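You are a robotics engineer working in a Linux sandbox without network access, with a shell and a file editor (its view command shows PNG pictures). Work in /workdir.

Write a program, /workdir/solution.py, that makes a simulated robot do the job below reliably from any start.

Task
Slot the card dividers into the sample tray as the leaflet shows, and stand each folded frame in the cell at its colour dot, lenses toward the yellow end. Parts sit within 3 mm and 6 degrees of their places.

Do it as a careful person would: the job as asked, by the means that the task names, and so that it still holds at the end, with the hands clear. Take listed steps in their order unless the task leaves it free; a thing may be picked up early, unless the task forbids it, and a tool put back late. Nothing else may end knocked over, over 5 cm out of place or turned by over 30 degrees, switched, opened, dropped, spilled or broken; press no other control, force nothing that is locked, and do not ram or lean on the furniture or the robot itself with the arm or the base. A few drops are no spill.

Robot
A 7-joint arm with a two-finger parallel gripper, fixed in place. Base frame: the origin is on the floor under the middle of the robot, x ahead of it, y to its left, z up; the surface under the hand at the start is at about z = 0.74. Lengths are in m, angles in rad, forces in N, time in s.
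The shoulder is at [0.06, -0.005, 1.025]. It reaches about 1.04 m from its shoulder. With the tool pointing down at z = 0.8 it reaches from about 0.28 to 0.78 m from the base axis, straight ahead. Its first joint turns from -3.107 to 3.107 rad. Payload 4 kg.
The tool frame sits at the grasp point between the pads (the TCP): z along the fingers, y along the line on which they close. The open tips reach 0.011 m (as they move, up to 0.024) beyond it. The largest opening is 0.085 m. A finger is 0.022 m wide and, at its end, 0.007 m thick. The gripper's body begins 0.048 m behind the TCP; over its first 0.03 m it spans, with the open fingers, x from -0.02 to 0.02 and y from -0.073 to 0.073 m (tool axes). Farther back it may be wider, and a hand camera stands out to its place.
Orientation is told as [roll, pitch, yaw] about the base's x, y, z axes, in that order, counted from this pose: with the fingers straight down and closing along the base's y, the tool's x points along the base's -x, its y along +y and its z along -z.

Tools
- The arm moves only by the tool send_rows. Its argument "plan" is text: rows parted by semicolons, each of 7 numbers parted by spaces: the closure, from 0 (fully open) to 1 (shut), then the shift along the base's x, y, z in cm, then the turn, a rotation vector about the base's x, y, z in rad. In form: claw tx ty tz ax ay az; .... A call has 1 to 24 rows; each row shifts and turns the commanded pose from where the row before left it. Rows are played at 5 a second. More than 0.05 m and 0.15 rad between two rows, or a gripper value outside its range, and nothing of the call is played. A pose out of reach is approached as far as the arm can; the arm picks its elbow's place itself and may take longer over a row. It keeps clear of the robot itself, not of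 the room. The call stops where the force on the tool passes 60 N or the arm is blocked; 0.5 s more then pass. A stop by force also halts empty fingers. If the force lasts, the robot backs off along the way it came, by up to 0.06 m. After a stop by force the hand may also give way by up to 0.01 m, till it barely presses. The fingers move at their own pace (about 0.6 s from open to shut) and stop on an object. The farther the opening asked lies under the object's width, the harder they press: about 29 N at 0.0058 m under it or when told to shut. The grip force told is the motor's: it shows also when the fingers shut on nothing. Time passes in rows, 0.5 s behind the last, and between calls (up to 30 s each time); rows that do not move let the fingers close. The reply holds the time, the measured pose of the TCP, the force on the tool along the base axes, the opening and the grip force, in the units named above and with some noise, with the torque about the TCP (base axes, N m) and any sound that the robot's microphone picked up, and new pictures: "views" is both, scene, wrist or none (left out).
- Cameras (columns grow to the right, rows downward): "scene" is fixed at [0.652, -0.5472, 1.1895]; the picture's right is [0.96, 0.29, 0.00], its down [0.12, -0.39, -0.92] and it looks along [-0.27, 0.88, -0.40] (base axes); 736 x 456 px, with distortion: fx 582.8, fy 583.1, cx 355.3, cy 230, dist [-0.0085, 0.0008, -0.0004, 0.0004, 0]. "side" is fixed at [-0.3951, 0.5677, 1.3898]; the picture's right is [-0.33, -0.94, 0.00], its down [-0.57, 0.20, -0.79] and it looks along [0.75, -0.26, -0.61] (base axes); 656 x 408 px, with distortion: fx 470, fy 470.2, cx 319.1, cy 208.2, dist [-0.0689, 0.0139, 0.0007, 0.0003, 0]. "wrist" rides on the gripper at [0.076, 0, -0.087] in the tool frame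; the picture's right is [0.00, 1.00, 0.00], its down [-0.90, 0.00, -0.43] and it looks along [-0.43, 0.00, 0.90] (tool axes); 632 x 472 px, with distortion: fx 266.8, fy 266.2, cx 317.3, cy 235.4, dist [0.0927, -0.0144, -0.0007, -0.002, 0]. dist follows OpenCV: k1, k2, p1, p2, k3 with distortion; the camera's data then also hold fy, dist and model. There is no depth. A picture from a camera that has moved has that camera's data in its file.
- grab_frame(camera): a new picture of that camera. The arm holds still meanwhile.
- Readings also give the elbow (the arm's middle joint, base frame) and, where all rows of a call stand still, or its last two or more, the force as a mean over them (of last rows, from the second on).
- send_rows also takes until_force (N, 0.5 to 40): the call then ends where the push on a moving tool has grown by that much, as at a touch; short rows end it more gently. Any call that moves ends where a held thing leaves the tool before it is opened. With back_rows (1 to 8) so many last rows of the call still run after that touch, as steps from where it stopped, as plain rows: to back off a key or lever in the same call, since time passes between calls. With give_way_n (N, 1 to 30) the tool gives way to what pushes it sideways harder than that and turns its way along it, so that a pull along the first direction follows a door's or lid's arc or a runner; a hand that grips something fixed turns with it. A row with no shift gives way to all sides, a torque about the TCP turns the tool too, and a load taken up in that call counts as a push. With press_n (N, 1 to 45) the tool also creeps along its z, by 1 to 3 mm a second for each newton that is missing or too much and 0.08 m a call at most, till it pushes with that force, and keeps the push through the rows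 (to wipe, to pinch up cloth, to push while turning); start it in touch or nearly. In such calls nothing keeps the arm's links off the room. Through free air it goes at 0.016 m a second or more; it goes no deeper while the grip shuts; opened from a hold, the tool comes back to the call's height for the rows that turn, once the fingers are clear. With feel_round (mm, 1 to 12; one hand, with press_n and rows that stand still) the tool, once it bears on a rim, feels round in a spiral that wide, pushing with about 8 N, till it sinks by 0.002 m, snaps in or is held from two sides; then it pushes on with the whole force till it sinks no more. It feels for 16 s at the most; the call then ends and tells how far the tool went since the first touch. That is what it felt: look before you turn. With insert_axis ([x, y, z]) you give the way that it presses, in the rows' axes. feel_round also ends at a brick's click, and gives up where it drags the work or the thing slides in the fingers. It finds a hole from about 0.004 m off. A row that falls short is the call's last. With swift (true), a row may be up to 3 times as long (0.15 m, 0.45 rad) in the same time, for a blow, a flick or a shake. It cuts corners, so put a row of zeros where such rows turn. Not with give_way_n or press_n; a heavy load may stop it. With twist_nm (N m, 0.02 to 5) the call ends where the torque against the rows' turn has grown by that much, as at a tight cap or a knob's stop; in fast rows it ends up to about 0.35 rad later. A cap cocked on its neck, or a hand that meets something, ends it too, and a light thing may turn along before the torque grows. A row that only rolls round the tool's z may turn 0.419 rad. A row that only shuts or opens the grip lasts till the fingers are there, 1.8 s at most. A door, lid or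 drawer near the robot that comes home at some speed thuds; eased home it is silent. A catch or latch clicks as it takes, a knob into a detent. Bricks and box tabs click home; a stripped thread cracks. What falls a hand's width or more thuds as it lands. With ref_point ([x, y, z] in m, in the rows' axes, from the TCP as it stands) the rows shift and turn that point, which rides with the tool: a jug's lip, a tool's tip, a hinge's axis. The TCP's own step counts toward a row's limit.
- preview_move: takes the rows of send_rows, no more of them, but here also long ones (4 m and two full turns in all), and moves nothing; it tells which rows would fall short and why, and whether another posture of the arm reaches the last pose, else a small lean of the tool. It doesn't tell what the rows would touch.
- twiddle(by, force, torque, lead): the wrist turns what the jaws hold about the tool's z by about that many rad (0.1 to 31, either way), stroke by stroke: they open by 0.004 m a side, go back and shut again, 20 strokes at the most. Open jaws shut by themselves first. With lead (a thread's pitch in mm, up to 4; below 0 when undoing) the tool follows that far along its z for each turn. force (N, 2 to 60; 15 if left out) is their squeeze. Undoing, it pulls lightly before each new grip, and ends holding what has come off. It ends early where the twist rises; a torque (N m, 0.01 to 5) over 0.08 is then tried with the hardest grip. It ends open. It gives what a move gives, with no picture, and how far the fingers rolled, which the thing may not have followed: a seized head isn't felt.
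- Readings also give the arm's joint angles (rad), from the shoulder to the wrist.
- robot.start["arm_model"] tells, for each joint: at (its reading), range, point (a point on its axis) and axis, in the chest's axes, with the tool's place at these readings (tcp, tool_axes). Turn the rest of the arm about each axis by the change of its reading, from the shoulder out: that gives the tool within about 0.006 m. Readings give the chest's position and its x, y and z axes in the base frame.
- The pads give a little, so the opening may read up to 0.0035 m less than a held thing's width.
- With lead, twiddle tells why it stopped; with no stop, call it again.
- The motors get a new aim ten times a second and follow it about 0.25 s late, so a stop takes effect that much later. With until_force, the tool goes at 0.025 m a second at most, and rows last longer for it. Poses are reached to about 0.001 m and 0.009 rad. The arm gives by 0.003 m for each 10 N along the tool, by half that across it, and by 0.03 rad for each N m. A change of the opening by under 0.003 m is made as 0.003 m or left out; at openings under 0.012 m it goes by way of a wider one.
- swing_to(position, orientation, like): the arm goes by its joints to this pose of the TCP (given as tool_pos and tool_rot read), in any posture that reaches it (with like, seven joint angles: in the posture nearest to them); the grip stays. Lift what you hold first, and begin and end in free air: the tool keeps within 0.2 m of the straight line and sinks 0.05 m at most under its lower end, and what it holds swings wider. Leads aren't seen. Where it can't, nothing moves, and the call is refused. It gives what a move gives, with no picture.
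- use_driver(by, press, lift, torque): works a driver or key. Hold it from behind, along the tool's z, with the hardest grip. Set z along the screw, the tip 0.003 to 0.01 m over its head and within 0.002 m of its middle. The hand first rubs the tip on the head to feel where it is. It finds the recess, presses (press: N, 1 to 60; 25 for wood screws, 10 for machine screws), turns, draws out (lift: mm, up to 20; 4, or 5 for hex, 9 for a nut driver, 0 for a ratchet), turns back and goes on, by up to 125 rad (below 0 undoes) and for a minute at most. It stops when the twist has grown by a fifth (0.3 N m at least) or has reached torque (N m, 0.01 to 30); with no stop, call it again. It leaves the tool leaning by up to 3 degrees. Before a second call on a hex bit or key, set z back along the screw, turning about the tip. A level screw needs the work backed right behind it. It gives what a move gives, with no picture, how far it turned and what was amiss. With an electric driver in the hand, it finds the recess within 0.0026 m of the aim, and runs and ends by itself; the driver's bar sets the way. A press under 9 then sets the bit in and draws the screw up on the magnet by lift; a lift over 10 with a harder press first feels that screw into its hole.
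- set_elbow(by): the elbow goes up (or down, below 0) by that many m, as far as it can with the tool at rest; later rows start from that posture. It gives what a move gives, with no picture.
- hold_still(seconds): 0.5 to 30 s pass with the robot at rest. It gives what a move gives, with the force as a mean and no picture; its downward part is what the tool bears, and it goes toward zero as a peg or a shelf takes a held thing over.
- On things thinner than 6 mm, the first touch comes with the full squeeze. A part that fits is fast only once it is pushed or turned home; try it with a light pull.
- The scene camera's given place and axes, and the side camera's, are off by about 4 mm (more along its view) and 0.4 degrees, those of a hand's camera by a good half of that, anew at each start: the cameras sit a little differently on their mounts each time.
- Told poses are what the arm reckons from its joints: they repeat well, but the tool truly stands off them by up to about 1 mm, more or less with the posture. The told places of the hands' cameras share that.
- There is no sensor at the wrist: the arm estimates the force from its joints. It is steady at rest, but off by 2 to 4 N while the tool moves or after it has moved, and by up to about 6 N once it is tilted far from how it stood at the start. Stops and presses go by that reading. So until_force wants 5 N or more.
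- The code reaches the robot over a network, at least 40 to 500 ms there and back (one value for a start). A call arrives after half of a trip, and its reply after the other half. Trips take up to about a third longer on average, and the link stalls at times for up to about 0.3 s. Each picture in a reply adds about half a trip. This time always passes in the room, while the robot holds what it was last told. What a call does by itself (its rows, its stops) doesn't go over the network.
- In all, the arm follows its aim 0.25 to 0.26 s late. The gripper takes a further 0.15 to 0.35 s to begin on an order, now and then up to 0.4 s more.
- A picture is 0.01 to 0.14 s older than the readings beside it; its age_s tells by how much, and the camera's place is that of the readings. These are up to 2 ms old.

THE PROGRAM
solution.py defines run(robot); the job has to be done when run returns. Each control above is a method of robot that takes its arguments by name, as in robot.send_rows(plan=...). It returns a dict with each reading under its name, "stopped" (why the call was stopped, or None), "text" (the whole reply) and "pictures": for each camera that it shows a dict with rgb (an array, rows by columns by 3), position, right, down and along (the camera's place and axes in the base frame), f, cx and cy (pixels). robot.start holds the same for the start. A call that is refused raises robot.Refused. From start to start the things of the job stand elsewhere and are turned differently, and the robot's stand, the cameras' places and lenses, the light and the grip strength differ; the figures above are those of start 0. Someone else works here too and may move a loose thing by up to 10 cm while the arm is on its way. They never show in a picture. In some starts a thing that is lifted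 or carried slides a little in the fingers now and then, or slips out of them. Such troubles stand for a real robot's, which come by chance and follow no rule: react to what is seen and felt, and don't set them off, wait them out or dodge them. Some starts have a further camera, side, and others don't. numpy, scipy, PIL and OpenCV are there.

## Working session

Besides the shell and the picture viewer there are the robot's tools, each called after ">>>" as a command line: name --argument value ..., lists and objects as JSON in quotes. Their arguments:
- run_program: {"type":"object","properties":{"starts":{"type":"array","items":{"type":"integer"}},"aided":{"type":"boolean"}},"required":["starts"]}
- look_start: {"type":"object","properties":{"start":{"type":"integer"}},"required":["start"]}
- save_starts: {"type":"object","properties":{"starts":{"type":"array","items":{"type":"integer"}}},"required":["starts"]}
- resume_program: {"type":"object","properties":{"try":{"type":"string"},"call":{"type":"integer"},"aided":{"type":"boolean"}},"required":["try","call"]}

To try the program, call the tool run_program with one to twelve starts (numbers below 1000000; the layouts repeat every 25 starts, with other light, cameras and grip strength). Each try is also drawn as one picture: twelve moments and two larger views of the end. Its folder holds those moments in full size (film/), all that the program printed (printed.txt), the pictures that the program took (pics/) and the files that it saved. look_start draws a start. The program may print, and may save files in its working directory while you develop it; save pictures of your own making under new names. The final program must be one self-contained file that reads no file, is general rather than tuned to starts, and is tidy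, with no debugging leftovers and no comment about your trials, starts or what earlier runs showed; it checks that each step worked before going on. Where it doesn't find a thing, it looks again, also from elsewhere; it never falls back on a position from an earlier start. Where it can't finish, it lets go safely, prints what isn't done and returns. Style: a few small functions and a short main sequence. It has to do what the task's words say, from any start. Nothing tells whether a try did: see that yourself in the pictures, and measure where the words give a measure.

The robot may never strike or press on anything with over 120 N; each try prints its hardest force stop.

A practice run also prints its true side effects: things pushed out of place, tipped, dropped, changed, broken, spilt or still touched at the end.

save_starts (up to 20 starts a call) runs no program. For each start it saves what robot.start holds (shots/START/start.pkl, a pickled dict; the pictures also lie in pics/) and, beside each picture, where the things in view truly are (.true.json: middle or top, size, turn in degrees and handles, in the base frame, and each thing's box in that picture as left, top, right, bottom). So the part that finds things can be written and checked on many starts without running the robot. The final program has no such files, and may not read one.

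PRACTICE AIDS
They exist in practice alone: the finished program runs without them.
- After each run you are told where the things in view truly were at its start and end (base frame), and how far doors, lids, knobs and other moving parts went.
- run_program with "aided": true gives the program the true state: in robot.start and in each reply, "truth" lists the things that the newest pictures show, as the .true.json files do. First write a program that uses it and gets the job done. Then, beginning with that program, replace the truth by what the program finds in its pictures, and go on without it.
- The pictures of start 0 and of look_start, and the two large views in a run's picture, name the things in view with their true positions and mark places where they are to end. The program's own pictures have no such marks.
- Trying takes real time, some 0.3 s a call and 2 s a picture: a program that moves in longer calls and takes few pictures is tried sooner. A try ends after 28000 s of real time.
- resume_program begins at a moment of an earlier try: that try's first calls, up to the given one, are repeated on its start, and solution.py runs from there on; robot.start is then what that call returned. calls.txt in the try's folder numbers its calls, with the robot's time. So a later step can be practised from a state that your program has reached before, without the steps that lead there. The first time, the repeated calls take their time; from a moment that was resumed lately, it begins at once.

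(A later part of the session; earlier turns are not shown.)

View /workdir/v/m.jpg

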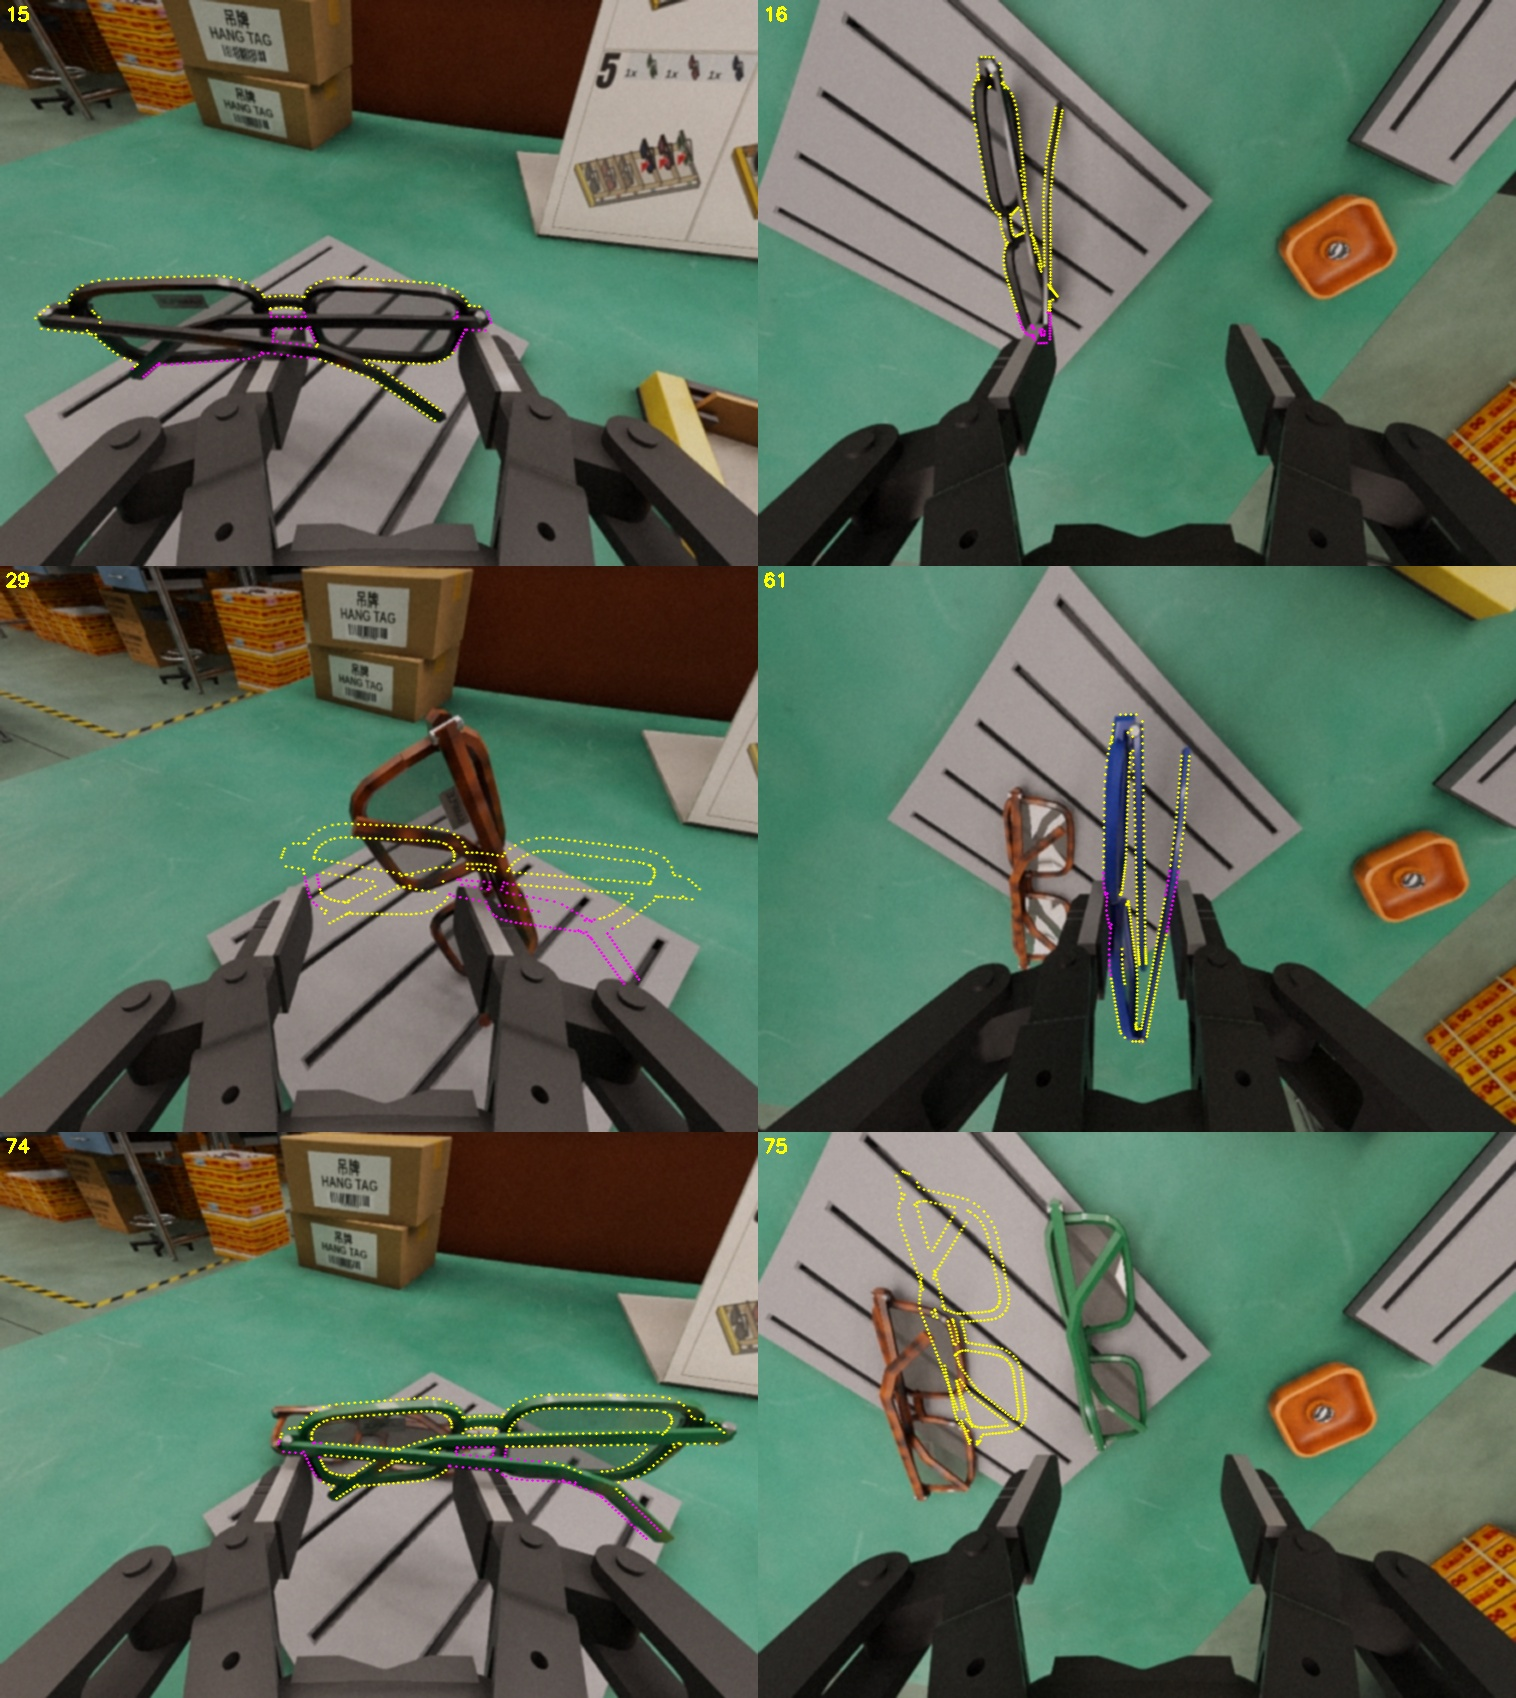

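```bash
cd /workdir; ls; ls src dev runs 2>/dev/null; wc -l src/*.py; cat dev/build.py
```

```text
dev
pics
runs
shots
solution.py
src
start0
v
dev:
aid.py
ba0.pkl
base.py
build.py
cam.py
cheat.py
ed.py
ev.py
ex1.py
ex2.py
ex3.py
ex4.py
ex5.py
frame_ba.py
gather.py
geo.py
lay.py
lib.py
lm.py
mont.py
sf.py
t_cal.py
t_clear.py
t_col.py
t_cue.py
t_e.py
t_fr.py
t_full.py
t_lens.py
t_ly.py
t_lysp.py
t_mount.py
t_pink.py
t_reach.py
t_spot.py
t_spot2.py
t_tray.py
t_x.py
tl.py
tray_ba.py
tray_ba2.py
x_drop.py
x_low.py
x_right.py

runs:
003_start0
004_start0
005_start10
006_start0
007_start0
008_start4
009_start0
010_start1
010_start19
010_start2
010_start20
010_start3
010_start6
011_start10
011_start11
011_start12
011_start13
011_start14
011_start19
011_start4
011_start5
011_start6
011_start7
011_start8
011_start9
012_start15
012_start16
012_start19
012_start21
013_start15
014_start15
015_start15
016_start15
017_start15
018_start15
019_start15

src:
a_geometry.py
b_shapes.py
c_fit.py
d_spot.py
e_arm.py
f_bench.py
g_cards.py
h_frames.py
z_main.py
   77 src/a_geometry.py
  158 src/b_shapes.py
  158 src/c_fit.py
  163 src/d_spot.py
  174 src/e_arm.py
   94 src/f_bench.py
  117 src/g_cards.py
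  124 src/h_frames.py
   40 src/z_main.py
 1105 total
import sys,glob
parts=sorted(glob.glob('/workdir/src/[a-y]_*.py'))
extra=sys.argv[1:] or ['/workdir/src/z_main.py']
open('/workdir/solution.py','w').write(''.join(open(f).read() for f in parts+extra))
```

```bash
cd /workdir; cat src/a_geometry.py src/b_shapes.py
```

```text
"""Slots the card dividers into the sample tray and stands each frame in the cell at its dot.

Things are found by fitting shape models to the wrist camera's pictures. Poses are 4 x 4
matrices in the base frame. The "hand" frame is the tool frame with z up: the fingers close
along its y, and the camera sits on its -x side.
"""
from collections import namedtuple
from contextlib import suppress

import cv2
import numpy as np
from numpy.linalg import inv, norm
from scipy.optimize import linear_sum_assignment
from scipy.spatial import cKDTree
from scipy.spatial.transform import Rotation

MM = 0.001
TABLE = 0.74


class Trouble(Exception):
    """A step did not work."""


# ---------------------------------------------------------------- poses

def pose(x=0.0, y=0.0, z=0.0, yaw=0.0, pitch=0.0, roll=0.0):
    T = np.eye(4)
    T[:3, :3] = Rotation.from_euler("xyz", [roll, pitch, yaw]).as_matrix()
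    T[:3, 3] = x, y, z
    return T


def step_pose(step):
    """The pose for a shift and a rotation vector."""
    T = np.eye(4)
    T[:3, :3] = Rotation.from_rotvec(step[3:]).as_matrix()
    T[:3, 3] = step[:3]
    return T


def pose_step(T):
    return np.r_[T[:3, 3], Rotation.from_matrix(T[:3, :3]).as_rotvec()]


def apply(T, points):
    return points @ T[:3, :3].T + T[:3, 3]


def unit(v):
    return v / (norm(v, axis=-1, keepdims=True) + 1e-12)


def wrap(angle):
    return (angle + np.pi) % (2 * np.pi) - np.pi


def yaw_of(T):
    return np.arctan2(T[1, 0], T[0, 0])


def raised(T, by):
    return pose(z=by) @ T


def slid(T, to):
    """A pose shifted and turned over the bench to meet another; it keeps its height and its tilt."""
    return pose(*to[:2, 3], T[2, 3], yaw_of(to @ inv(T))) @ pose(*-T[:3, 3]) @ T


def upright(T):
    return T[2, 2] > 0.65


HALF_TURN = pose(yaw=np.pi)
MOUNT = pose(-0.0757, 0, 0.0864, pitch=-0.4454) @ pose(yaw=np.pi / 2, roll=np.pi)


# ---------------------------------------------------------------- shapes (sizes in mm)

BENCH = (70, 145, 105)
PAINT = {  # colour of the top and of the sides
    "wall": ((95, 90, 85), (35, 32, 30)), "yellow": ((250, 210, 85), (170, 120, 25)),
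    "felt": ((215, 205, 190),) * 2, "label": ((245, 240, 230),) * 2,
    "card": ((215, 160, 85), (115, 75, 28)), "holder": ((140, 133, 130), (55, 60, 58)),
    "lens": ((88, 92, 80),) * 2, "finger": ((35, 35, 33),) * 2}
FRAME_COLOURS = {"black": (35, 40, 38), "red": (150, 35, 30), "brown": (115, 65, 35),
                 "blue": (35, 55, 130), "pink": (215, 140, 150), "green": (35, 85, 50)}
DOT_COLOURS = {"black": (95, 90, 88), "red": (225, 95, 85), "brown": (155, 110, 85),
               "blue": (110, 135, 200), "pink": (245, 180, 195), "green": (115, 180, 115)}
PITCH = 49.7 * MM       # from cell to cell
RAIL = 75 * MM          # from the tray's middle to a long divider
FLOOR = 4 * MM          # of the tray, and of the holders' slots
CARD_HEIGHT, HOLDER_TOP = 28 * MM, 13 * MM
LONG_SLOTS, SHORT_SLOTS = np.array([19, -19]) * MM, np.array([72, 36, 0, -36, -72]) * MM    # in the holders
TIP = 24.2 * MM           # of nearly shut fingers, below the TCP


def contrast(colours, step, lightness):
    """How far colours go along a step in colour, with that much weight on lightness."""
    weight = step - (1 - lightness) * step.mean(-1, keepdims=True)
    return (colours * weight).sum(-1) / ((step * weight).sum(-1) + 1e-9)


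def box(x0, x1, y0, y1, z0, z1, paint):
    return np.array([x0, y0, z0]) * MM, np.array([x1, y1, z1]) * MM, paint


def box_edges(boxes, spacing):
    """Points along the edges of boxes, and the edges' directions."""
    points, directions = [], []
    for low, high, _ in boxes:
        for axis in np.flatnonzero(high - low > 1.5 * MM):
            n = int((high - low)[axis] / spacing) + 1
            for corner in ((0, 0), (0, 1), (1, 0), (1, 1)):
                share = np.insert(np.tile(np.array(corner, float), (n, 1)), axis, (np.arange(n) + 0.5) / n, 1)
                points.append(low + share * (high - low))
                directions.append(np.tile(np.eye(3)[axis], (n, 1)))
    return np.vstack(points), np.vstack(directions)


class Solid:
    """A thing made of painted boxes, with round dots on it."""
    lightness = 0.15    # counts little on its edges, as shadows lie beside them

    def __init__(self, boxes, dots=(), spacing=4 * MM):
        self.boxes, self.dots = boxes, np.reshape(dots, (-1, 3))
        self.points, self.directions = box_edges(boxes, spacing)

    def outline(self, view, T, scene):
        """Edge points in sight (own frame), the way across each (base frame) and the step in colour."""
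        rays = apply(T, self.points) - view.eye
        across = unit(np.cross(rays, self.directions @ T[:3, :3].T))
        probes = [cast(view, unit(rays) + across * px / view.focal, [(self, T), *scene])
                  for px in (-2, -0.3, 0.3, 2)]
        (_, far_a), (depth_a, a), (depth_b, b), (_, far_b) = probes
        keep = (abs(np.minimum(depth_a, depth_b) - norm(rays, axis=1)) < 2 * MM) & (norm(b - a, axis=1) > 70)
        keep &= (abs(contrast(np.array([far_a - a, far_b - b]), b - a, self.lightness)) < 0.4).all(0)
        ring = np.array([[np.cos(t), np.sin(t), 0] for t in np.arange(12) * np.pi / 6])
        rims = (self.dots[:, None] + 6 * MM * ring).reshape(-1, 3)
        outward = np.tile(ring, (len(self.dots), 1)) @ T[:3, :3].T
        sight = apply(T, rims) - view.eye
        clear = cast(view, unit(sight), scene)[0] > norm(sight, axis=1)
        tangent = np.cross(T[:3, 2], outward)
        return (np.vstack([self.points[keep], rims[clear]]),
                np.vstack([across[keep], unit(np.cross(tangent, -sight))[clear]]),
                np.vstack([(b - a)[keep], np.full((clear.sum(), 3), 90.0)]))


class Wire:
    """A spectacle frame, made of tubes. Its x runs along it, and its lenses face -y."""
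    boxes = ()

    def __init__(self, colour, lightness, lines):
        self.colour, self.lightness = np.array(colour, float), lightness
        self.points = np.vstack([(p[1:] + p[:-1]) / 2 for p, _ in lines])
        self.directions = np.vstack([unit(p[1:] - p[:-1]) for p, _ in lines])
        self.radii = np.vstack([np.tile(r, (len(p) - 1, 1)) for p, r in lines])

    def outline(self, view, T, scene):
        sight = apply(inv(T), view.eye) - self.points
        across = np.cross(sight, self.directions)
        slanted = np.tile(norm(across, axis=1) > 0.2 * norm(sight, axis=1), 2)
        across = unit(across)
        half = norm(across * self.radii, axis=1, keepdims=True)
        points = np.vstack([self.points + half * across, self.points - half * across])
        outward = np.vstack([across, -across]) @ T[:3, :3].T
        rays = apply(T, points) - view.eye
        beside = unit(rays) + outward * 2 / view.focal
        depth, behind = cast(view, beside, [(LENSES, T), *scene])
        keep = slanted & (depth > norm(rays, axis=1) - 4 * MM) & ~self.covers(view, T, beside)
        step = behind - self.colour
        step -= step.mean(1, keepdims=True) * (behind == PAINT["lens"][0]).all(1, keepdims=True)    # by hue alone
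        keep &= norm(step, axis=1) > 30
        return points[keep], outward[keep], step[keep]

    def covers(self, view, T, rays):
        """Which of the rays from the camera meet a tube."""
        rays, centres = unit(rays @ T[:3, :3]), self.points - apply(inv(T), view.eye)
        miss = centres[None] - (rays @ centres.T)[..., None] * rays[:, None]
        return (norm(miss / self.radii, axis=2) < 1).any(1)


def tube(corners, radii):
    """A line of even short steps through the corners, with the tube's radii along x, y and z."""
    corners = np.array(corners, float)
    along = np.r_[0, np.cumsum(norm(np.diff(corners, axis=0), axis=1))]
    at = np.linspace(0, along[-1], int(along[-1] / 2) + 2)
    return np.stack([np.interp(at, along, c) for c in corners.T], 1) * MM, np.array(radii) * MM


def frame_lines():
    lines = [tube([(-8, -4.5, 30.4), (0, -5.5, 30.4), (8, -4.5, 30.4)], (1.7, 2.4, 1.7))]
    rim = [(34.6 + sx * (14.3 + 0.9 * sz) + 11.6 * np.cos(t), 21.3 + sz * 7.5 + 11.6 * np.sin(t))
           for k, (sx, sz) in enumerate(((1, 1), (-1, 1), (-1, -1), (1, -1)))
           for t in (k + np.linspace(0, 1, 5)) * np.pi / 2]
    for side, fold in ((1, np.radians(8)), (-1, 0)):
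        temple = [(side * (67.5 - s * np.cos(fold)), 5.5 + s * np.sin(fold), z)
                  for s, z in ((0, 32.1), (84, 32), (100, 24.8), (122, 3.7))]
        lines += [tube([(side * x, -3.9 - x / 36 + x * x / 670, z) for x, z in rim + rim[:1]], (2.1, 2.4, 2.1)),
                  tube(temple, (2.3, 1.45, 2.3)),
                  tube([(side * 60, -0.1, 32), (side * 66.4, 0.9, 32)], (2, 2.2, 2.5)),
                  tube([(side * 66.4, 0, 32), (side * 66.4, 6, 32)], (2, 2, 2.5))]
    return lines


def pads(opening):
    """The two finger pads in the hand frame."""
    half = opening / MM / 2
    tip = 11 + np.sqrt(57.5 ** 2 - (half - 5.5) ** 2) - 44
    return Solid([box(-11, 11, y, y + 7, -tip, 37 - tip, "finger") for y in (half, -half - 7)], spacing=1.5 * MM)


TRAY = Solid([box(-148, 148, -85, 85, 0, 4, "felt"), box(-159.6, -147.7, -102.8, 89.2, 0, 20, "yellow"),
              box(148, 152, -103, 89, 0, 20, "wall"), box(-148, 148, 85, 89, 0, 20, "wall"),
              box(-148, 148, -103, -85, 0, 20, "wall"), box(-143.8, 143.8, -101.6, -86.2, 20, 20.1, "label")],
             [((i - 2.5) * PITCH, -93.9 * MM, 20.1 * MM) for i in range(6)])
LENSES = Solid([box(x - 24, x + 24, -2.6, -2.4, 4.3, 38.3, "lens") for x in (-34.6, 34.6)])
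FOOTPRINT = Solid([box(-65, 65, -25, 25, 0, 5, "lens")])     # of a fallen frame
LONG_CARD = Solid([box(-147, 147, -1, 1, 0, 28, "card")], spacing=2 * MM)
SHORT_CARD = Solid([box(-84, 84, -1, 1, 0, 28, "card")], spacing=2 * MM)
LONG_HOLDER = Solid([box(-158, 158, -30, 30, 0, 13, "holder")])
SHORT_HOLDER = Solid([box(-95, 95, -85, 85, 0, 13, "holder")])
FRAMES = {name: Wire(colour, {"green": 1.0, "pink": 0.0}.get(name, 0.15), frame_lines())
          for name, colour in FRAME_COLOURS.items()}
SHAPES = {"tray": TRAY, "long holder": LONG_HOLDER, "short holder": SHORT_HOLDER, **FRAMES}

STANDING = pose()
FACE_DOWN = pose(0, 21.3 * MM, 6.6 * MM, roll=np.pi / 2)
TOPPLED = pose(0, -27 * MM) @ FACE_DOWN     # from where it stood
FACE_UP = pose(0, -21.3 * MM, 16.2 * MM, roll=-np.pi / 2) @ pose(yaw=np.radians(8))


def on_holder(T, holder):
    return (abs(inv(holder) @ T)[:2, 3] < SHORT_HOLDER.boxes[0][1][:2]).all()
```

```bash
cd /workdir; cat src/c_fit.py src/d_spot.py
```

```text
# ---------------------------------------------------------------- pictures and model fitting

class View:
    """A picture with its camera; for the wrist camera also the hand's pose and opening."""

    def __init__(self, picture, mount=None, opening=None):
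        self.lens = {k: picture[k] for k in ("f", "cx", "cy")}
        self.lens.update(fy=picture.get("fy", picture["f"]), dist=picture.get("dist", np.zeros(5)))
        self.focal, self.opening = picture["f"], opening
        self.rgb = cv2.GaussianBlur(picture["rgb"].astype(np.float32), (0, 0), 0.7)
        self.camera = np.eye(4)
        axes = np.array([picture["right"], picture["down"], picture["along"]]).T
        self.camera[:3, :3], self.camera[:3, 3] = Rotation.from_matrix(axes).as_matrix(), picture["position"]
        if mount is not None:
            self.hand = self.camera @ inv(MOUNT)
            self.camera = self.hand @ mount

    @property
    def eye(self):
        return self.camera[:3, 3]

    def pixels(self, points):
        """Where points, given in the camera's frame, show in the picture."""
        depth = np.maximum(points[..., 2], MM)
        x, y = points[..., 0] / depth, points[..., 1] / depth
        k1, k2, p1, p2, k3 = self.lens["dist"]
        r = x * x + y * y
        gain = 1 + r * (k1 + r * (k2 + r * k3))
        u = self.focal * (x * gain + 2 * p1 * x * y + p2 * (r + 2 * x * x)) + self.lens["cx"]
        v = self.lens["fy"] * (y * gain + p1 * (r + 2 * y * y) + 2 * p2 * x * y) + self.lens["cy"]
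        return np.where((r < 2.6)[..., None], np.stack([u, v], -1), -1000.0)

    def project(self, points):
        return self.pixels(apply(inv(self.camera), points))

    def shows(self, uv, margin=3):
        """Which pixels lie inside the picture and clear of the gripper."""
        height, width = self.rgb.shape[:2]
        inside = ((uv > margin) & (uv < np.array([width, height]) - 1 - margin)).all(-1)
        if self.opening is None:
            return inside
        low, high, _ = pads(self.opening).boxes[0]
        corners = np.array([[low[0], 0, low[2]], [low[0], high[1], low[2]], [high[0], low[1], low[2]]])
        (middle, top), (outer, _), (inner, _) = self.project(apply(self.hand, corners))
        aside, down = abs(uv[..., 0] - middle), uv[..., 1] - top + margin
        between = (aside < inner - middle - margin + 0.15 * np.maximum(down - 45, 0)) & (down < 158)
        return inside & (between | (down < 0.42 * np.maximum(0, aside - (outer - middle) - 10)))


def sample(image, uv):
    uv = uv.astype(np.float32)
    return cv2.remap(image, uv[..., 0], uv[..., 1], cv2.INTER_LINEAR, borderMode=cv2.BORDER_REPLICATE)


def cast(view, rays, scene):
    """How far each ray from the camera goes in a scene of (shape, pose), and the colour it meets."""
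    depth, colour = np.full(len(rays), np.inf), np.tile(np.array(BENCH, float), (len(rays), 1))
    for shape, T in scene:
        origin, slope = apply(inv(T), view.eye), 1 / (rays @ T[:3, :3] + 1e-12)
        for low, high, paint in shape.boxes:
            a, b = (low - origin) * slope, (high - origin) * slope
            near = np.minimum(a, b)
            entry = near.max(1)
            hit = (entry < np.maximum(a, b).min(1)) & (entry > 0) & (entry < depth)
            depth[hit] = entry[hit]
            colour[hit] = np.array(PAINT[paint])[(near[hit].argmax(1) != 2).astype(int)]
    return depth, colour


Edges = namedtuple("Edges", "points pixels normals found crosswise")


def find_edges(view, shape, T, scene, reach):
    """Looks for each of the shape's edge points within reach pixels, straight across its edge."""
    points, across, step = shape.outline(view, T, scene)
    world = apply(T, points)
    uv = view.project(world)
    keep = view.shows(uv, 5)
    points, across, step, world, uv = points[keep], across[keep], step[keep], world[keep], uv[keep]
    crosswise = abs(across @ T[:3, 0]) > abs(across @ T[:3, 1])
    if not keep.any():
        return Edges(points, uv, uv, crosswise, crosswise)
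    tangent = unit(view.project(world + 1e-4 * unit(np.cross(across, world - view.eye))) - uv)
    normal = tangent[:, ::-1] * [1, -1]
    normal *= np.sign(((view.project(world + 1e-4 * across) - uv) * normal).sum(1, keepdims=True))
    offsets = np.arange(-reach - 1.25, reach + 1.3, 0.25)
    line = uv[:, None] + offsets[:, None] * normal[:, None]
    profile = sum(sample(view.rgb, line + k * tangent[:, None]) for k in (-1, 0, 1)) / 3
    profile = contrast(profile, step[:, None], shape.lightness)
    slope, offsets = profile[:, 6:] - profile[:, :-6], offsets[3:-3]
    peaks = (slope[:, 2:-2] >= slope[:, 1:-3]) & (slope[:, 2:-2] > slope[:, 3:-1]) & (slope[:, 2:-2] > 0.06)
    merit = peaks * np.minimum(slope[:, 2:-2], 0.4) / (1 + (offsets[2:-2] / reach) ** 2)
    rows, top = np.arange(len(uv)), merit.argmax(1) + 2
    before, at, after = (slope[rows, top + k] for k in (-2, 0, 2))
    offset = offsets[top] + np.clip(0.25 * (before - after) / np.minimum(before - 2 * at + after, -1e-6), -0.5, 0.5)
    return Edges(points, uv + offset[:, None] * normal, normal, peaks.any(1), crosswise)


def misfit(view, in_camera, edges):
    return ((view.pixels(apply(in_camera, edges.points)) - edges.pixels) * edges.normals).sum(1) * edges.found


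def settle(residuals, x, spread, scale):
    """Robust least squares on the residuals (px), with x held near zero within its spread."""
    for _ in range(3):
        r = residuals(x)
        J = np.stack([(residuals(x + 1e-6 * e) - r) / 1e-6 for e in np.eye(len(x))], 1)
        weighted = J.T / (1 + (r / scale) ** 2)
        x = x - np.linalg.solve(weighted @ J + np.diag(spread ** -2.0), weighted @ r + x / spread ** 2)
    return x


Fit = namedtuple("Fit", "pose share ends count")
ON_BENCH = np.array([20, 20, 0.5, 2, 2, 200]) * MM     # how far a guess may be off, in its own axes
LYING = np.array([20, 1, 20, 10, 200, 10]) * MM


def leeway(T):
    return ON_BENCH if upright(T) else LYING


def fit(views, shape, T, scene=(), spread=ON_BENCH, reaches=(12, 8, 5, 3, 2)):
    """Refines a pose; tells the share of expected edge points that are there, also of those across its x."""
    def residuals(d):
        return np.concatenate([misfit(view, inv(view.camera) @ T @ step_pose(d), edges) for view, edges in seen])

    x = np.zeros(6)
    for reach in reaches:
        seen = [(view, find_edges(view, shape, T @ step_pose(x), scene, reach)) for view in views]
        x = settle(residuals, x, spread, reach / 4)
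    there = np.concatenate([edges.found for _, edges in seen]) & (abs(residuals(x)) < 1)
    ends = there[np.concatenate([edges.crosswise for _, edges in seen])]
    return Fit(T @ step_pose(x), there.sum() / max(len(there), 1), (ends.sum() + 1) / (len(ends) + 1), there.sum())


def best(fits):
    return max(fits, key=lambda found: found.share)


def calibrate(views, tray):
    """The camera's true mount and the tray's pose, from pictures of the tray taken with the hand turned."""
    x, spread = np.zeros(12), np.array([3, 3, 3, 5, 5, 5, 10, 10, 1, 3, 3, 100]) * MM
    for reach in (10, 6, 4, 2, 2):
        for view in views:
            view.camera = view.hand @ MOUNT @ step_pose(x[:6])
        seen = [(view, find_edges(view, TRAY, tray @ step_pose(x[6:]), (), reach)) for view in views]
        x = settle(lambda d: np.concatenate(
            [misfit(view, inv(view.hand @ MOUNT @ step_pose(d[:6])) @ tray @ step_pose(d[6:]), edges)
             for view, edges in seen]), x, spread, reach / 4)
    return MOUNT @ step_pose(x[:6]), tray @ step_pose(x[6:])


def fit_frame(views, colour, T, scene, spread):
    """Fits a frame from several places round a pose, as its tubes look much alike."""
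    guesses = [T @ pose(x * MM) @ pose(*inv(T)[:3, :3] @ np.cross([0, 0, 1], T[:3, 0]) * y * MM)
               for x, y in ((0, 0), (-7, 0), (7, 0), (0, -5), (0, 5))]
    return best(fit(views, FRAMES[colour], guess, scene, spread) for guess in guesses)


# ---------------------------------------------------------------- spotting things from afar

CELL = 2.5 * MM
STENCIL = CELL * np.stack(np.meshgrid(*[np.arange(-80, 81)] * 2), -1)   # the grid round a thing


def hue_space(rgb):
    """Lightness and two colour ratios, in which the paints lie about evenly apart."""
    r, g, b = np.moveaxis(np.log(np.asarray(rgb, np.float32) + 12), -1, 0)
    return np.stack([0.2 * (r + g + b), r - g, 0.8 * (b - g)], -1)


def cues(view):
    """For each kind of surface, how much each pixel looks like it."""
    def disc(radius):
        return cv2.getStructuringElement(cv2.MORPH_ELLIPSE, (2 * int(radius * scale) + 3,) * 2)

    scale = view.focal / (view.eye[2] - TABLE)
    around = cv2.medianBlur(np.uint8(view.rgb), len(disc(25 * MM)))
    _, red, blue = hue_space(view.rgb).transpose(2, 0, 1)
    other = np.uint8(red > -0.16)
    bulky = cv2.dilate(cv2.morphologyEx(other, cv2.MORPH_OPEN, disc(16 * MM)), disc(5 * MM))
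    stark = np.clip(norm(view.rgb - around, axis=2) / norm(around + 1.0, axis=2) * 4.5 - 0.2, 0, 1)
    return {"green": 1 - other, "other": other, "yellow": other * np.clip(-5 * blue - 0.3, 0, 1),
            "grey": other * (red < 0.2) * (blue > -0.3), "thin": stark * (1 - bulky)}


class Plan:
    """The bench from above, put together from pictures."""

    def __init__(self, views):
        self.views, self.cues = views, [cues(view) for view in views]
        eyes = np.array([view.eye for view in views])
        margin = 0.85 * (eyes[:, 2].max() - TABLE)
        low, high = eyes.min(0) - margin, eyes.max(0) + margin
        self.xy = np.stack(np.meshgrid(np.arange(low[0], high[0], CELL), np.arange(low[1], high[1], CELL)), -1)
        self.in_reach = abs(norm(self.xy - SHOULDER[:2], axis=2) - 0.58) < 0.32
        self.free = np.ones_like(self.in_reach)

    def layer(self, cue, z):
        """A cue as it lies at a height over the bench; pictures from straight above count most."""
        total, weights = 0, 0.003
        points = np.insert(self.xy, 2, TABLE + z, -1)
        for view, maps in zip(self.views, self.cues):
            uv = view.project(points)
            weight = view.shows(uv) * ((view.eye[2] - TABLE - z) / norm(points - view.eye, axis=2)) ** 6
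            total, weights = total + weight * sample(np.float32(maps[cue]), uv), weights + weight
        return np.float32(self.free * total / weights)

    def beside(self, shape, T):
        """The places that lie clear of a thing."""
        own, points = apply(inv(T), np.insert(self.xy, 2, TABLE, -1))[..., :2], shape.points[:, :2]
        return ((own < points.min(0) - 5 * MM) | (own > points.max(0) + 5 * MM)).any(2)

    def matches(self, pattern, shape, count, least):
        """The poses at which a pattern of (cue, height, stencil) answers best, and with that score at least."""
        stencils = np.float32(np.dstack([stencil for _, _, stencil in pattern]))
        half = int(norm(STENCIL[stencils.any(2)], axis=1).max() / CELL) + 1
        layers = np.pad(np.dstack([self.layer(cue, z) for cue, z, _ in pattern]), ((half,) * 2, (half,) * 2, (0, 0)))
        top, yaw = np.zeros(self.free.shape, np.float32), np.zeros(self.free.shape)
        for turn in range(0, 360, 4):
            matrix = cv2.getRotationMatrix2D((80, 80), -turn, 1) + [[0, 0, half - 80]] * 2
            score = cv2.matchTemplate(layers, cv2.warpAffine(stencils, matrix, (2 * half + 1,) * 2), cv2.TM_CCORR)
            yaw[score > top] = np.radians(turn)
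            top = np.maximum(top, score * self.free * self.in_reach)
        for _ in range(count):
            at = np.unravel_index(top.argmax(), top.shape)
            if top[at] > least:
                T = pose(*self.xy[at], TABLE, yaw[at])
                yield T
                top *= self.beside(shape, T)

    def nearest(self, T):
        """The three pictures that show a place from nearest by."""
        return sorted(self.views, key=lambda v: norm(v.eye - T[:3, 3]) - v.shows(v.project(T[:3, 3])))[:3]


def patch(x0, x1, y0, y1):
    return ((STENCIL >= np.array([x0, y0]) * MM) & (STENCIL <= np.array([x1, y1]) * MM)).all(-1)


def evenly(region):
    return region / region.sum()


def slab_pattern(x0, x1, y0, y1, z):
    """A rectangle that is not green, with green all round it."""
    ring = patch(x0 - 16, x1 + 16, y0 - 16, y1 + 16) & ~patch(x0 - 2, x1 + 2, y0 - 2, y1 + 2)
    rim = patch(x0, x1, y0, y1) & ~patch(x0 + 16, x1 - 16, y0 + 16, y1 - 16)
    return [("other", z * MM, (evenly(patch(x0, x1, y0, y1)) + evenly(rim)) / 4), ("green", z * MM, evenly(ring) / 2)]


def wire_pattern(points):
    """Thin lines at the heights of a frame's tubes, with bare bench beside them."""
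    pattern = []
    for z in np.percentile(points[:, 2], (8, 35, 65, 92)):
        gap = cKDTree(points[abs(points[:, 2] - z) < 3 * MM, :2]).query(STENCIL)[0]
        on, off = (np.exp(-(gap / width) ** 2) * (gap < 0.02) for width in (2.2 * MM, 10 * MM))
        pattern.append(("thin", z, (evenly(on) - 0.8 * evenly(off)) / 2))
    return pattern


def lens_pattern():
    """Two grey lenses that lie flat, with bare bench between them and round them."""
    lenses = patch(-55, -14, -13, 13) | patch(14, 55, -13, 13)
    ring = patch(-85, 85, -38, 38) & ~patch(-70, 70, -26, 26)
    return [("grey", 5 * MM, evenly(lenses) - 0.5 * evenly(ring) - 0.5 * evenly(patch(-3, 3, -15, 15)))]


PATTERNS = {"tray": slab_pattern(-160, 152, -103, 89, 16) + [
                ("yellow", 20 * MM, 0.1 * (evenly(patch(-160, -148, -100, 86)) - evenly(patch(140, 152, -100, 86))))],
            "long holder": slab_pattern(-158, 158, -30, 30, 12), "short holder": slab_pattern(-95, 95, -85, 85, 12)}


def colour_misfit(views, T):
    """How unlike each frame's colour the thing at a frame's pose is."""
    points = np.vstack([FRAMES["black"].points + [0, aside, 0] for aside in np.linspace(-3, 3, 5) * MM])
    pixels = [(view, view.project(apply(T, points))) for view in views]
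    seen = np.vstack([hue_space(sample(view.rgb, uv[None])[0])[view.shows(uv)] for view, uv in pixels])
    plain = hue_space(BENCH) + [0.15, 0.2, 0.1]
    stark = norm(seen - plain, axis=1)
    colour = np.median(seen[stark >= np.percentile(stark, 72)], axis=0)
    return norm(colour - 0.75 * hue_space(list(FRAME_COLOURS.values())) - 0.25 * plain, axis=1)


def spot_frames(plan, scene):
    """The pose that fits best for each colour of frame that stands or lies on the bench."""
    poses, shares = {}, dict.fromkeys(FRAMES, 0.33)
    guesses = list(plan.matches(wire_pattern(FRAMES["black"].points), FRAMES["black"], 10, 0.25))
    guesses += [T @ flip @ rest for T in plan.matches(lens_pattern(), FOOTPRINT, 8, 0.3)
                for flip in (np.eye(4), HALF_TURN) for rest in (FACE_DOWN, FACE_UP)]
    for T in guesses:
        views = plan.nearest(T)
        colour = list(FRAMES)[colour_misfit(views, T).argmin()]
        found = fit(views, FRAMES[colour], T, scene, leeway(T), (4, 3, 2))
        if found.share > shares[colour]:
            poses[colour], shares[colour] = slid(T, found.pose), found.share
    return poses


def spot(views):
    """The poses of the tray, the holders and the frames in pictures of the bench."""
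    plan, poses = Plan(views), {}
    for name, pattern in PATTERNS.items():
        for T in plan.matches(pattern, SHAPES[name], 1, 0.78):
            poses[name] = slid(T, fit(plan.nearest(T), SHAPES[name], T, reaches=(5, 3, 2)).pose)
            plan.free &= plan.beside(SHAPES[name], T)
    return poses | spot_frames(plan, [(SHAPES[name], T) for name, T in poses.items()])


def read_dots(view, tray):
    """The colours of the tray's dots, from its yellow end on."""
    def colours(points):
        blot = np.array([[x, y, 0] for x in (-2, 0, 2) for y in (-2, 0, 2)]) * MM
        return np.median(sample(view.rgb, view.project(apply(tray, points[:, None] + blot))), axis=1)

    if not view.shows(view.project(apply(tray, TRAY.dots)), 8).all():
        raise Trouble("the tray's dots did not all show")
    seen = colours(TRAY.dots) / colours(TRAY.dots - np.sign(TRAY.dots) * [15 * MM, 0, 0]) * PAINT["label"][0]
    unlike = norm(hue_space(seen)[:, None] - hue_space(list(DOT_COLOURS.values())), axis=2)
    return [list(DOT_COLOURS)[k] for k in linear_sum_assignment(unlike ** 2)[1]]
```

```bash
cd /workdir; cat src/e_arm.py src/f_bench.py
```

```text
# ---------------------------------------------------------------- the arm

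SHOULDER = np.array([0.06, 0.0, 1.025])
WRIST = np.array([0, 0, 0.3095])    # the wrist's centre in the hand frame
REACH = 0.72                        # from the shoulder to the wrist
STROKE = 85.1 * MM
CRUISE = TABLE + 0.12
ROUGH = np.array([1.2, 1.2, 1.2, 12, 12, 12]) * MM


def polar(T):
    """A hand pose as azimuth, radius, height, the wrist's turn from its middle, pitch and roll."""
    x, y, z = T[:3, 3] - [*SHOULDER[:2], 0]
    roll, pitch, yaw = Rotation.from_matrix(T[:3, :3]).as_euler("xyz")
    wrist = apply(T, WRIST) - SHOULDER
    azimuth = np.arctan2(y, x)
    aside = wrap(np.arctan2(wrist[1], wrist[0]) - azimuth)
    return np.array([azimuth, np.hypot(x, y), z, wrap(yaw - azimuth - aside + np.pi) + aside, pitch, roll])


def from_polar(azimuth, radius, z, turn, pitch=0.0, roll=0.0):
    x, y = SHOULDER[:2] + radius * np.array([np.cos(azimuth), np.sin(azimuth)])
    return pose(x, y, z, azimuth + turn - np.pi, pitch, roll)


def stretch(T):
    return norm(apply(T, WRIST) - SHOULDER)


def effort(T):
    """How awkward a hand pose is: out of reach, or near the end of the wrist's turn."""
    return 100 * max(0, stretch(T) - REACH) + (polar(T)[3] / np.pi) ** 6


def leaned(T, depth=0.0):
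    """The hand pose, leaned outward about a point that deep under the TCP just far enough to be in reach."""
    pivot = apply(T, np.array([0, 0, -depth]))
    axis = unit(np.cross(pivot - SHOULDER, [0, 0, 1]))
    for angle in np.radians(range(45)):
        lean = pose(*pivot) @ step_pose(np.r_[0, 0, 0, axis * angle]) @ pose(*-pivot) @ T
        if stretch(lean) <= REACH:
            break
    return lean


class Arm:
    """Moves the hand; keeps the commanded pose, the newest readings and where the held thing came from."""

    def __init__(self, robot):
        self.robot, self.readings = robot, robot.start
        self.aim, self.claw, self.mount, self.taken_at = self.hand, 0.0, MOUNT, None

    @property
    def hand(self):
        roll, pitch, yaw = self.readings["tool_rot"]
        return pose(*self.readings["tool_pos"], yaw, pitch, roll)

    @property
    def width(self):
        return self.readings["grip_width"]

    def play(self, poses, **options):
        """Plays one row for each pose; tells whether the last one was reached."""
        for first in range(0, len(poses), 24):
            rows = []
            for T in poses[first:first + 24]:
                turn = Rotation.from_matrix(T[:3, :3] @ self.aim[:3, :3].T).as_rotvec()
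                rows.append(" ".join(f"{v:.5f}" for v in (self.claw, *100 * (T - self.aim)[:3, 3], *turn)))
                self.aim = T
            self.readings = self.robot.send_rows(plan="; ".join(rows), **options)
            short = self.readings["stopped"] or (abs(pose_step(inv(self.aim) @ self.hand)) > 8 * ROUGH).any()
            if short:
                self.aim = self.hand
            if self.taken_at is not None and (self.width < 1 * MM or "left the tool" in str(short)):
                self.taken_at = None
                raise Trouble("it slipped out of the fingers")
            if short:
                return False
        return True

    def line(self, *stops, step=0.03, **options):
        """Moves straight from pose to pose."""
        poses = [self.aim]
        for T in stops:
            start, whole = poses[-1], pose_step(inv(poses[-1]) @ T)
            count = int(max(norm(whole[:3]) / step, norm(whole[3:]) / 0.12)) + 1
            poses += [start @ step_pose(whole * (k + 1) / count) for k in range(count)]
        return self.play(poses[1:], **options)

    def feel(self, *stops):
        """Moves gently from pose to pose, and stops at a touch."""
        return self.line(*stops, step=4 * MM, until_force=7)

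    def touch(self, T):
        """Moves gently to a pose where the fingers, or what they hold, may just bear on something."""
        if not self.feel(pose(*4 * MM * unit((self.aim - T)[:3, 3])) @ T):
            raise Trouble("something was in the way")
        self.line(T)

    def lift(self, by):
        self.line(leaned(raised(self.aim, by)))

    def arc(self, *stops):
        """Moves round the shoulder through the poses, turning the wrist the way that its joint allows."""
        poses, start = [], polar(self.aim)
        for end in map(polar, stops):
            change = abs(end - start)
            length = norm([change[0] * max(start[1], end[1]), change[1], change[2]])
            count = int(max(length / 0.04, (change[0] + change[3:].sum()) / 0.14)) + 1
            poses += [from_polar(*p) for p in np.linspace(start, end, count + 1)[1:]]
            start = end
        if not self.play(poses):
            raise Trouble("the arm did not get there")

    def travel(self, T):
        """Goes to a pose over the things on the bench, and on the near side of the leaflet."""
        start, end = polar(self.aim), polar(T)
        z, radius, way = max(start[2], end[2]), min(start[1], end[1], 0.62), []
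        if norm((T - self.aim)[:3, 3]) > 0.13 or norm((end - start)[3:]) > 0.6:
            way = [from_polar(azimuth, radius, max(z, CRUISE), turn) for azimuth, _, _, turn, _, _ in (start, end)]
            z = CRUISE
        up, down = (leaned(raised(P, max(0, z - P[2, 3]))) for P in (self.aim, T))
        self.arc(up, *way, down, leaned(T))

    def trim(self, T, tolerance=ROUGH):
        """Moves to a pose in free air, and takes out what the arm is off by."""
        self.line(T)
        for _ in range(6):
            off = pose_step(inv(T) @ self.hand)
            if (abs(off) > 8 * ROUGH).any():
                raise Trouble("the arm did not get there")
            if (abs(off) < tolerance).all():
                return
            self.line(self.aim @ step_pose(-0.7 * off))

    def swing(self, T):
        """Goes to a pose by the joints, into the posture with the elbow up."""
        azimuth, _, _, turn, _, _ = polar(T)
        self.readings = self.robot.swing_to(
            position=T[:3, 3].tolist(), orientation=Rotation.from_matrix(T[:3, :3]).as_euler("xyz").tolist(),
            like=[azimuth, 0.5, 0, 1.3, 0, 1.3, turn])
        self.aim = self.hand

    def open_to(self, width):
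        self.claw, self.taken_at = 1 - width / STROKE, None
        self.play([self.aim])

    def grip(self, thinnest, thickest):
        """Shuts the fingers, and checks that what they hold is as thick as it should be."""
        before = self.width
        self.open_to(0)
        if not thinnest < self.width < thickest:
            self.open_to(before)
            raise Trouble("the fingers missed it")
        self.taken_at = self.aim

    def release(self):
        """Opens the fingers a little, and draws them out."""
        self.open_to(self.width + 5 * MM)
        self.line(leaned(self.aim @ pose(z=0.045)))

    def back_off(self):
        """Puts a held thing back where it came from, and takes the hand up."""
        with suppress(Trouble):
            if self.taken_at is not None:
                self.travel(raised(self.taken_at, 0.05))
                self.feel(self.taken_at)
                self.release()
        self.lift(max(0.02, CRUISE - self.aim[2, 3]))

    def look(self):
        return View(self.robot.grab_frame(camera="wrist")["pictures"]["wrist"], self.mount, self.width)


# ---------------------------------------------------------------- where things are

SURVEY_HEIGHT = 1.08


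class Bench:
    """Keeps the things' poses and the cards in them, and looks for a thing that is not where it was."""

    def __init__(self, arm):
        self.arm, self.poses, self.views, self.dots = arm, {}, [], []
        self.searches = dict.fromkeys(SHAPES, 0)
        self.cards = {"tray": [], "long holder": [(LONG_CARD, pose(0, y, FLOOR)) for y in LONG_SLOTS],
                      "short holder": [(SHORT_CARD, pose(0, y, FLOOR)) for y in SHORT_SLOTS]}

    def scene(self, name):
        """A tray or holder with its cards."""
        T = self.poses[name]
        return [(SHAPES[name], T)] + [(card, T @ place) for card, place in self.cards[name]]

    def survey(self, attempt):
        """Pictures of the whole bench from above the leaflet, from another side at each attempt."""
        arm, self.views = self.arm, []
        radius, turn = ((0.55, np.pi / 2), (0.6, -np.pi / 2), (0.55, 2.3))[attempt % 3]
        if "tray" in self.poses:
            azimuths = polar(self.poses["tray"])[0] + np.radians(range(-72, 55, 18))
        else:
            azimuths = np.radians(range(-40 - 36 * attempt, 105 + 18 * attempt, 18))
        arm.travel(from_polar(polar(arm.aim)[0], radius, SURVEY_HEIGHT, turn))
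        for azimuth in azimuths:
            arm.arc(from_polar(azimuth, radius, SURVEY_HEIGHT, turn))
            self.views.append(arm.look())

    def locate(self, name):
        """A thing's pose; where it is not known, the whole bench is searched."""
        for attempt in range(3):
            if name not in self.poses and self.searches[name] < 6:
                self.searches[name] += 1
                self.survey(attempt)
                self.poses = spot(self.views) | self.poses
        if name not in self.poses:
            raise Trouble(f"the {name}{' frame' * (name in FRAMES)} was not found")
        return self.poses[name]

    def measure(self, name, view, others=()):
        """Fits a thing near its last pose; tells whether it is there, and else forgets that pose."""
        T = self.poses[name]
        if name in FRAMES:
            scene = [part for other in self.cards if other in self.poses for part in self.scene(other)]
            found = fit_frame([view], name, T, scene, leeway(T))
            if found.share < 0.42 and upright(T):
                T = T @ TOPPLED
                found = fit_frame([view], name, T, scene, LYING)
        else:
            scene = [*self.scene(name)[1:], *others]
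            found = best([fit([view], SHAPES[name], T, scene), fit([view], SHAPES[name], T, scene, reaches=(3, 2, 2))])
        there = found.share > 0.42 and found.count > 30 and (name in FRAMES or found.ends > 0.3)
        if there:
            self.poses[name] = slid(T, found.pose)
        else:
            del self.poses[name]
        return there

    def visit(self, name, stance, held=None):
        """Takes the hand to a pose given in the tray's or a holder's frame, and measures that from there."""
        for _ in range(3):
            self.arm.travel(self.locate(name) @ stance)
            view = self.arm.look()
            if self.measure(name, view, [(held[0], view.hand @ held[1])] if held else []):
                return view
        raise Trouble(f"the {name} did not show where it was")

    def easiest(self, name, stances):
        return min(stances, key=lambda stance: effort(self.locate(name) @ stance))

    def get_ready(self):
        """Finds the tray, the camera's true mount and the colours of the dots."""
        arm, views = self.arm, []
        arm.lift(SURVEY_HEIGHT - arm.aim[2, 3])
        arm.swing(from_polar(polar(arm.hand)[0], 0.5, SURVEY_HEIGHT, np.pi / 2))
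        self.poses.clear()
        azimuth, radius = polar(self.locate("tray"))[:2]
        for turn in (1.7, 0, -1.7):
            arm.travel(from_polar(azimuth, min(radius, 0.62), TABLE + 0.2, turn))
            views.append(arm.look())
        mount, tray = calibrate(views, self.poses["tray"])
        if min(fit([view], TRAY, tray, reaches=(2,)).share for view in views) < 0.6:
            raise Trouble("the pictures of the tray do not agree")
        for view in self.views:
            view.camera = view.hand @ mount
        arm.mount, self.poses = mount, spot(self.views) | {"tray": slid(self.poses["tray"], tray)}
        stances = [pose(*TRAY.dots.mean(0), yaw) @ pose(0.05, 0, 0.11) for yaw in (np.pi / 2, -np.pi / 2)]
        self.dots = read_dots(self.visit("tray", self.easiest("tray", stances)), self.poses["tray"])
```

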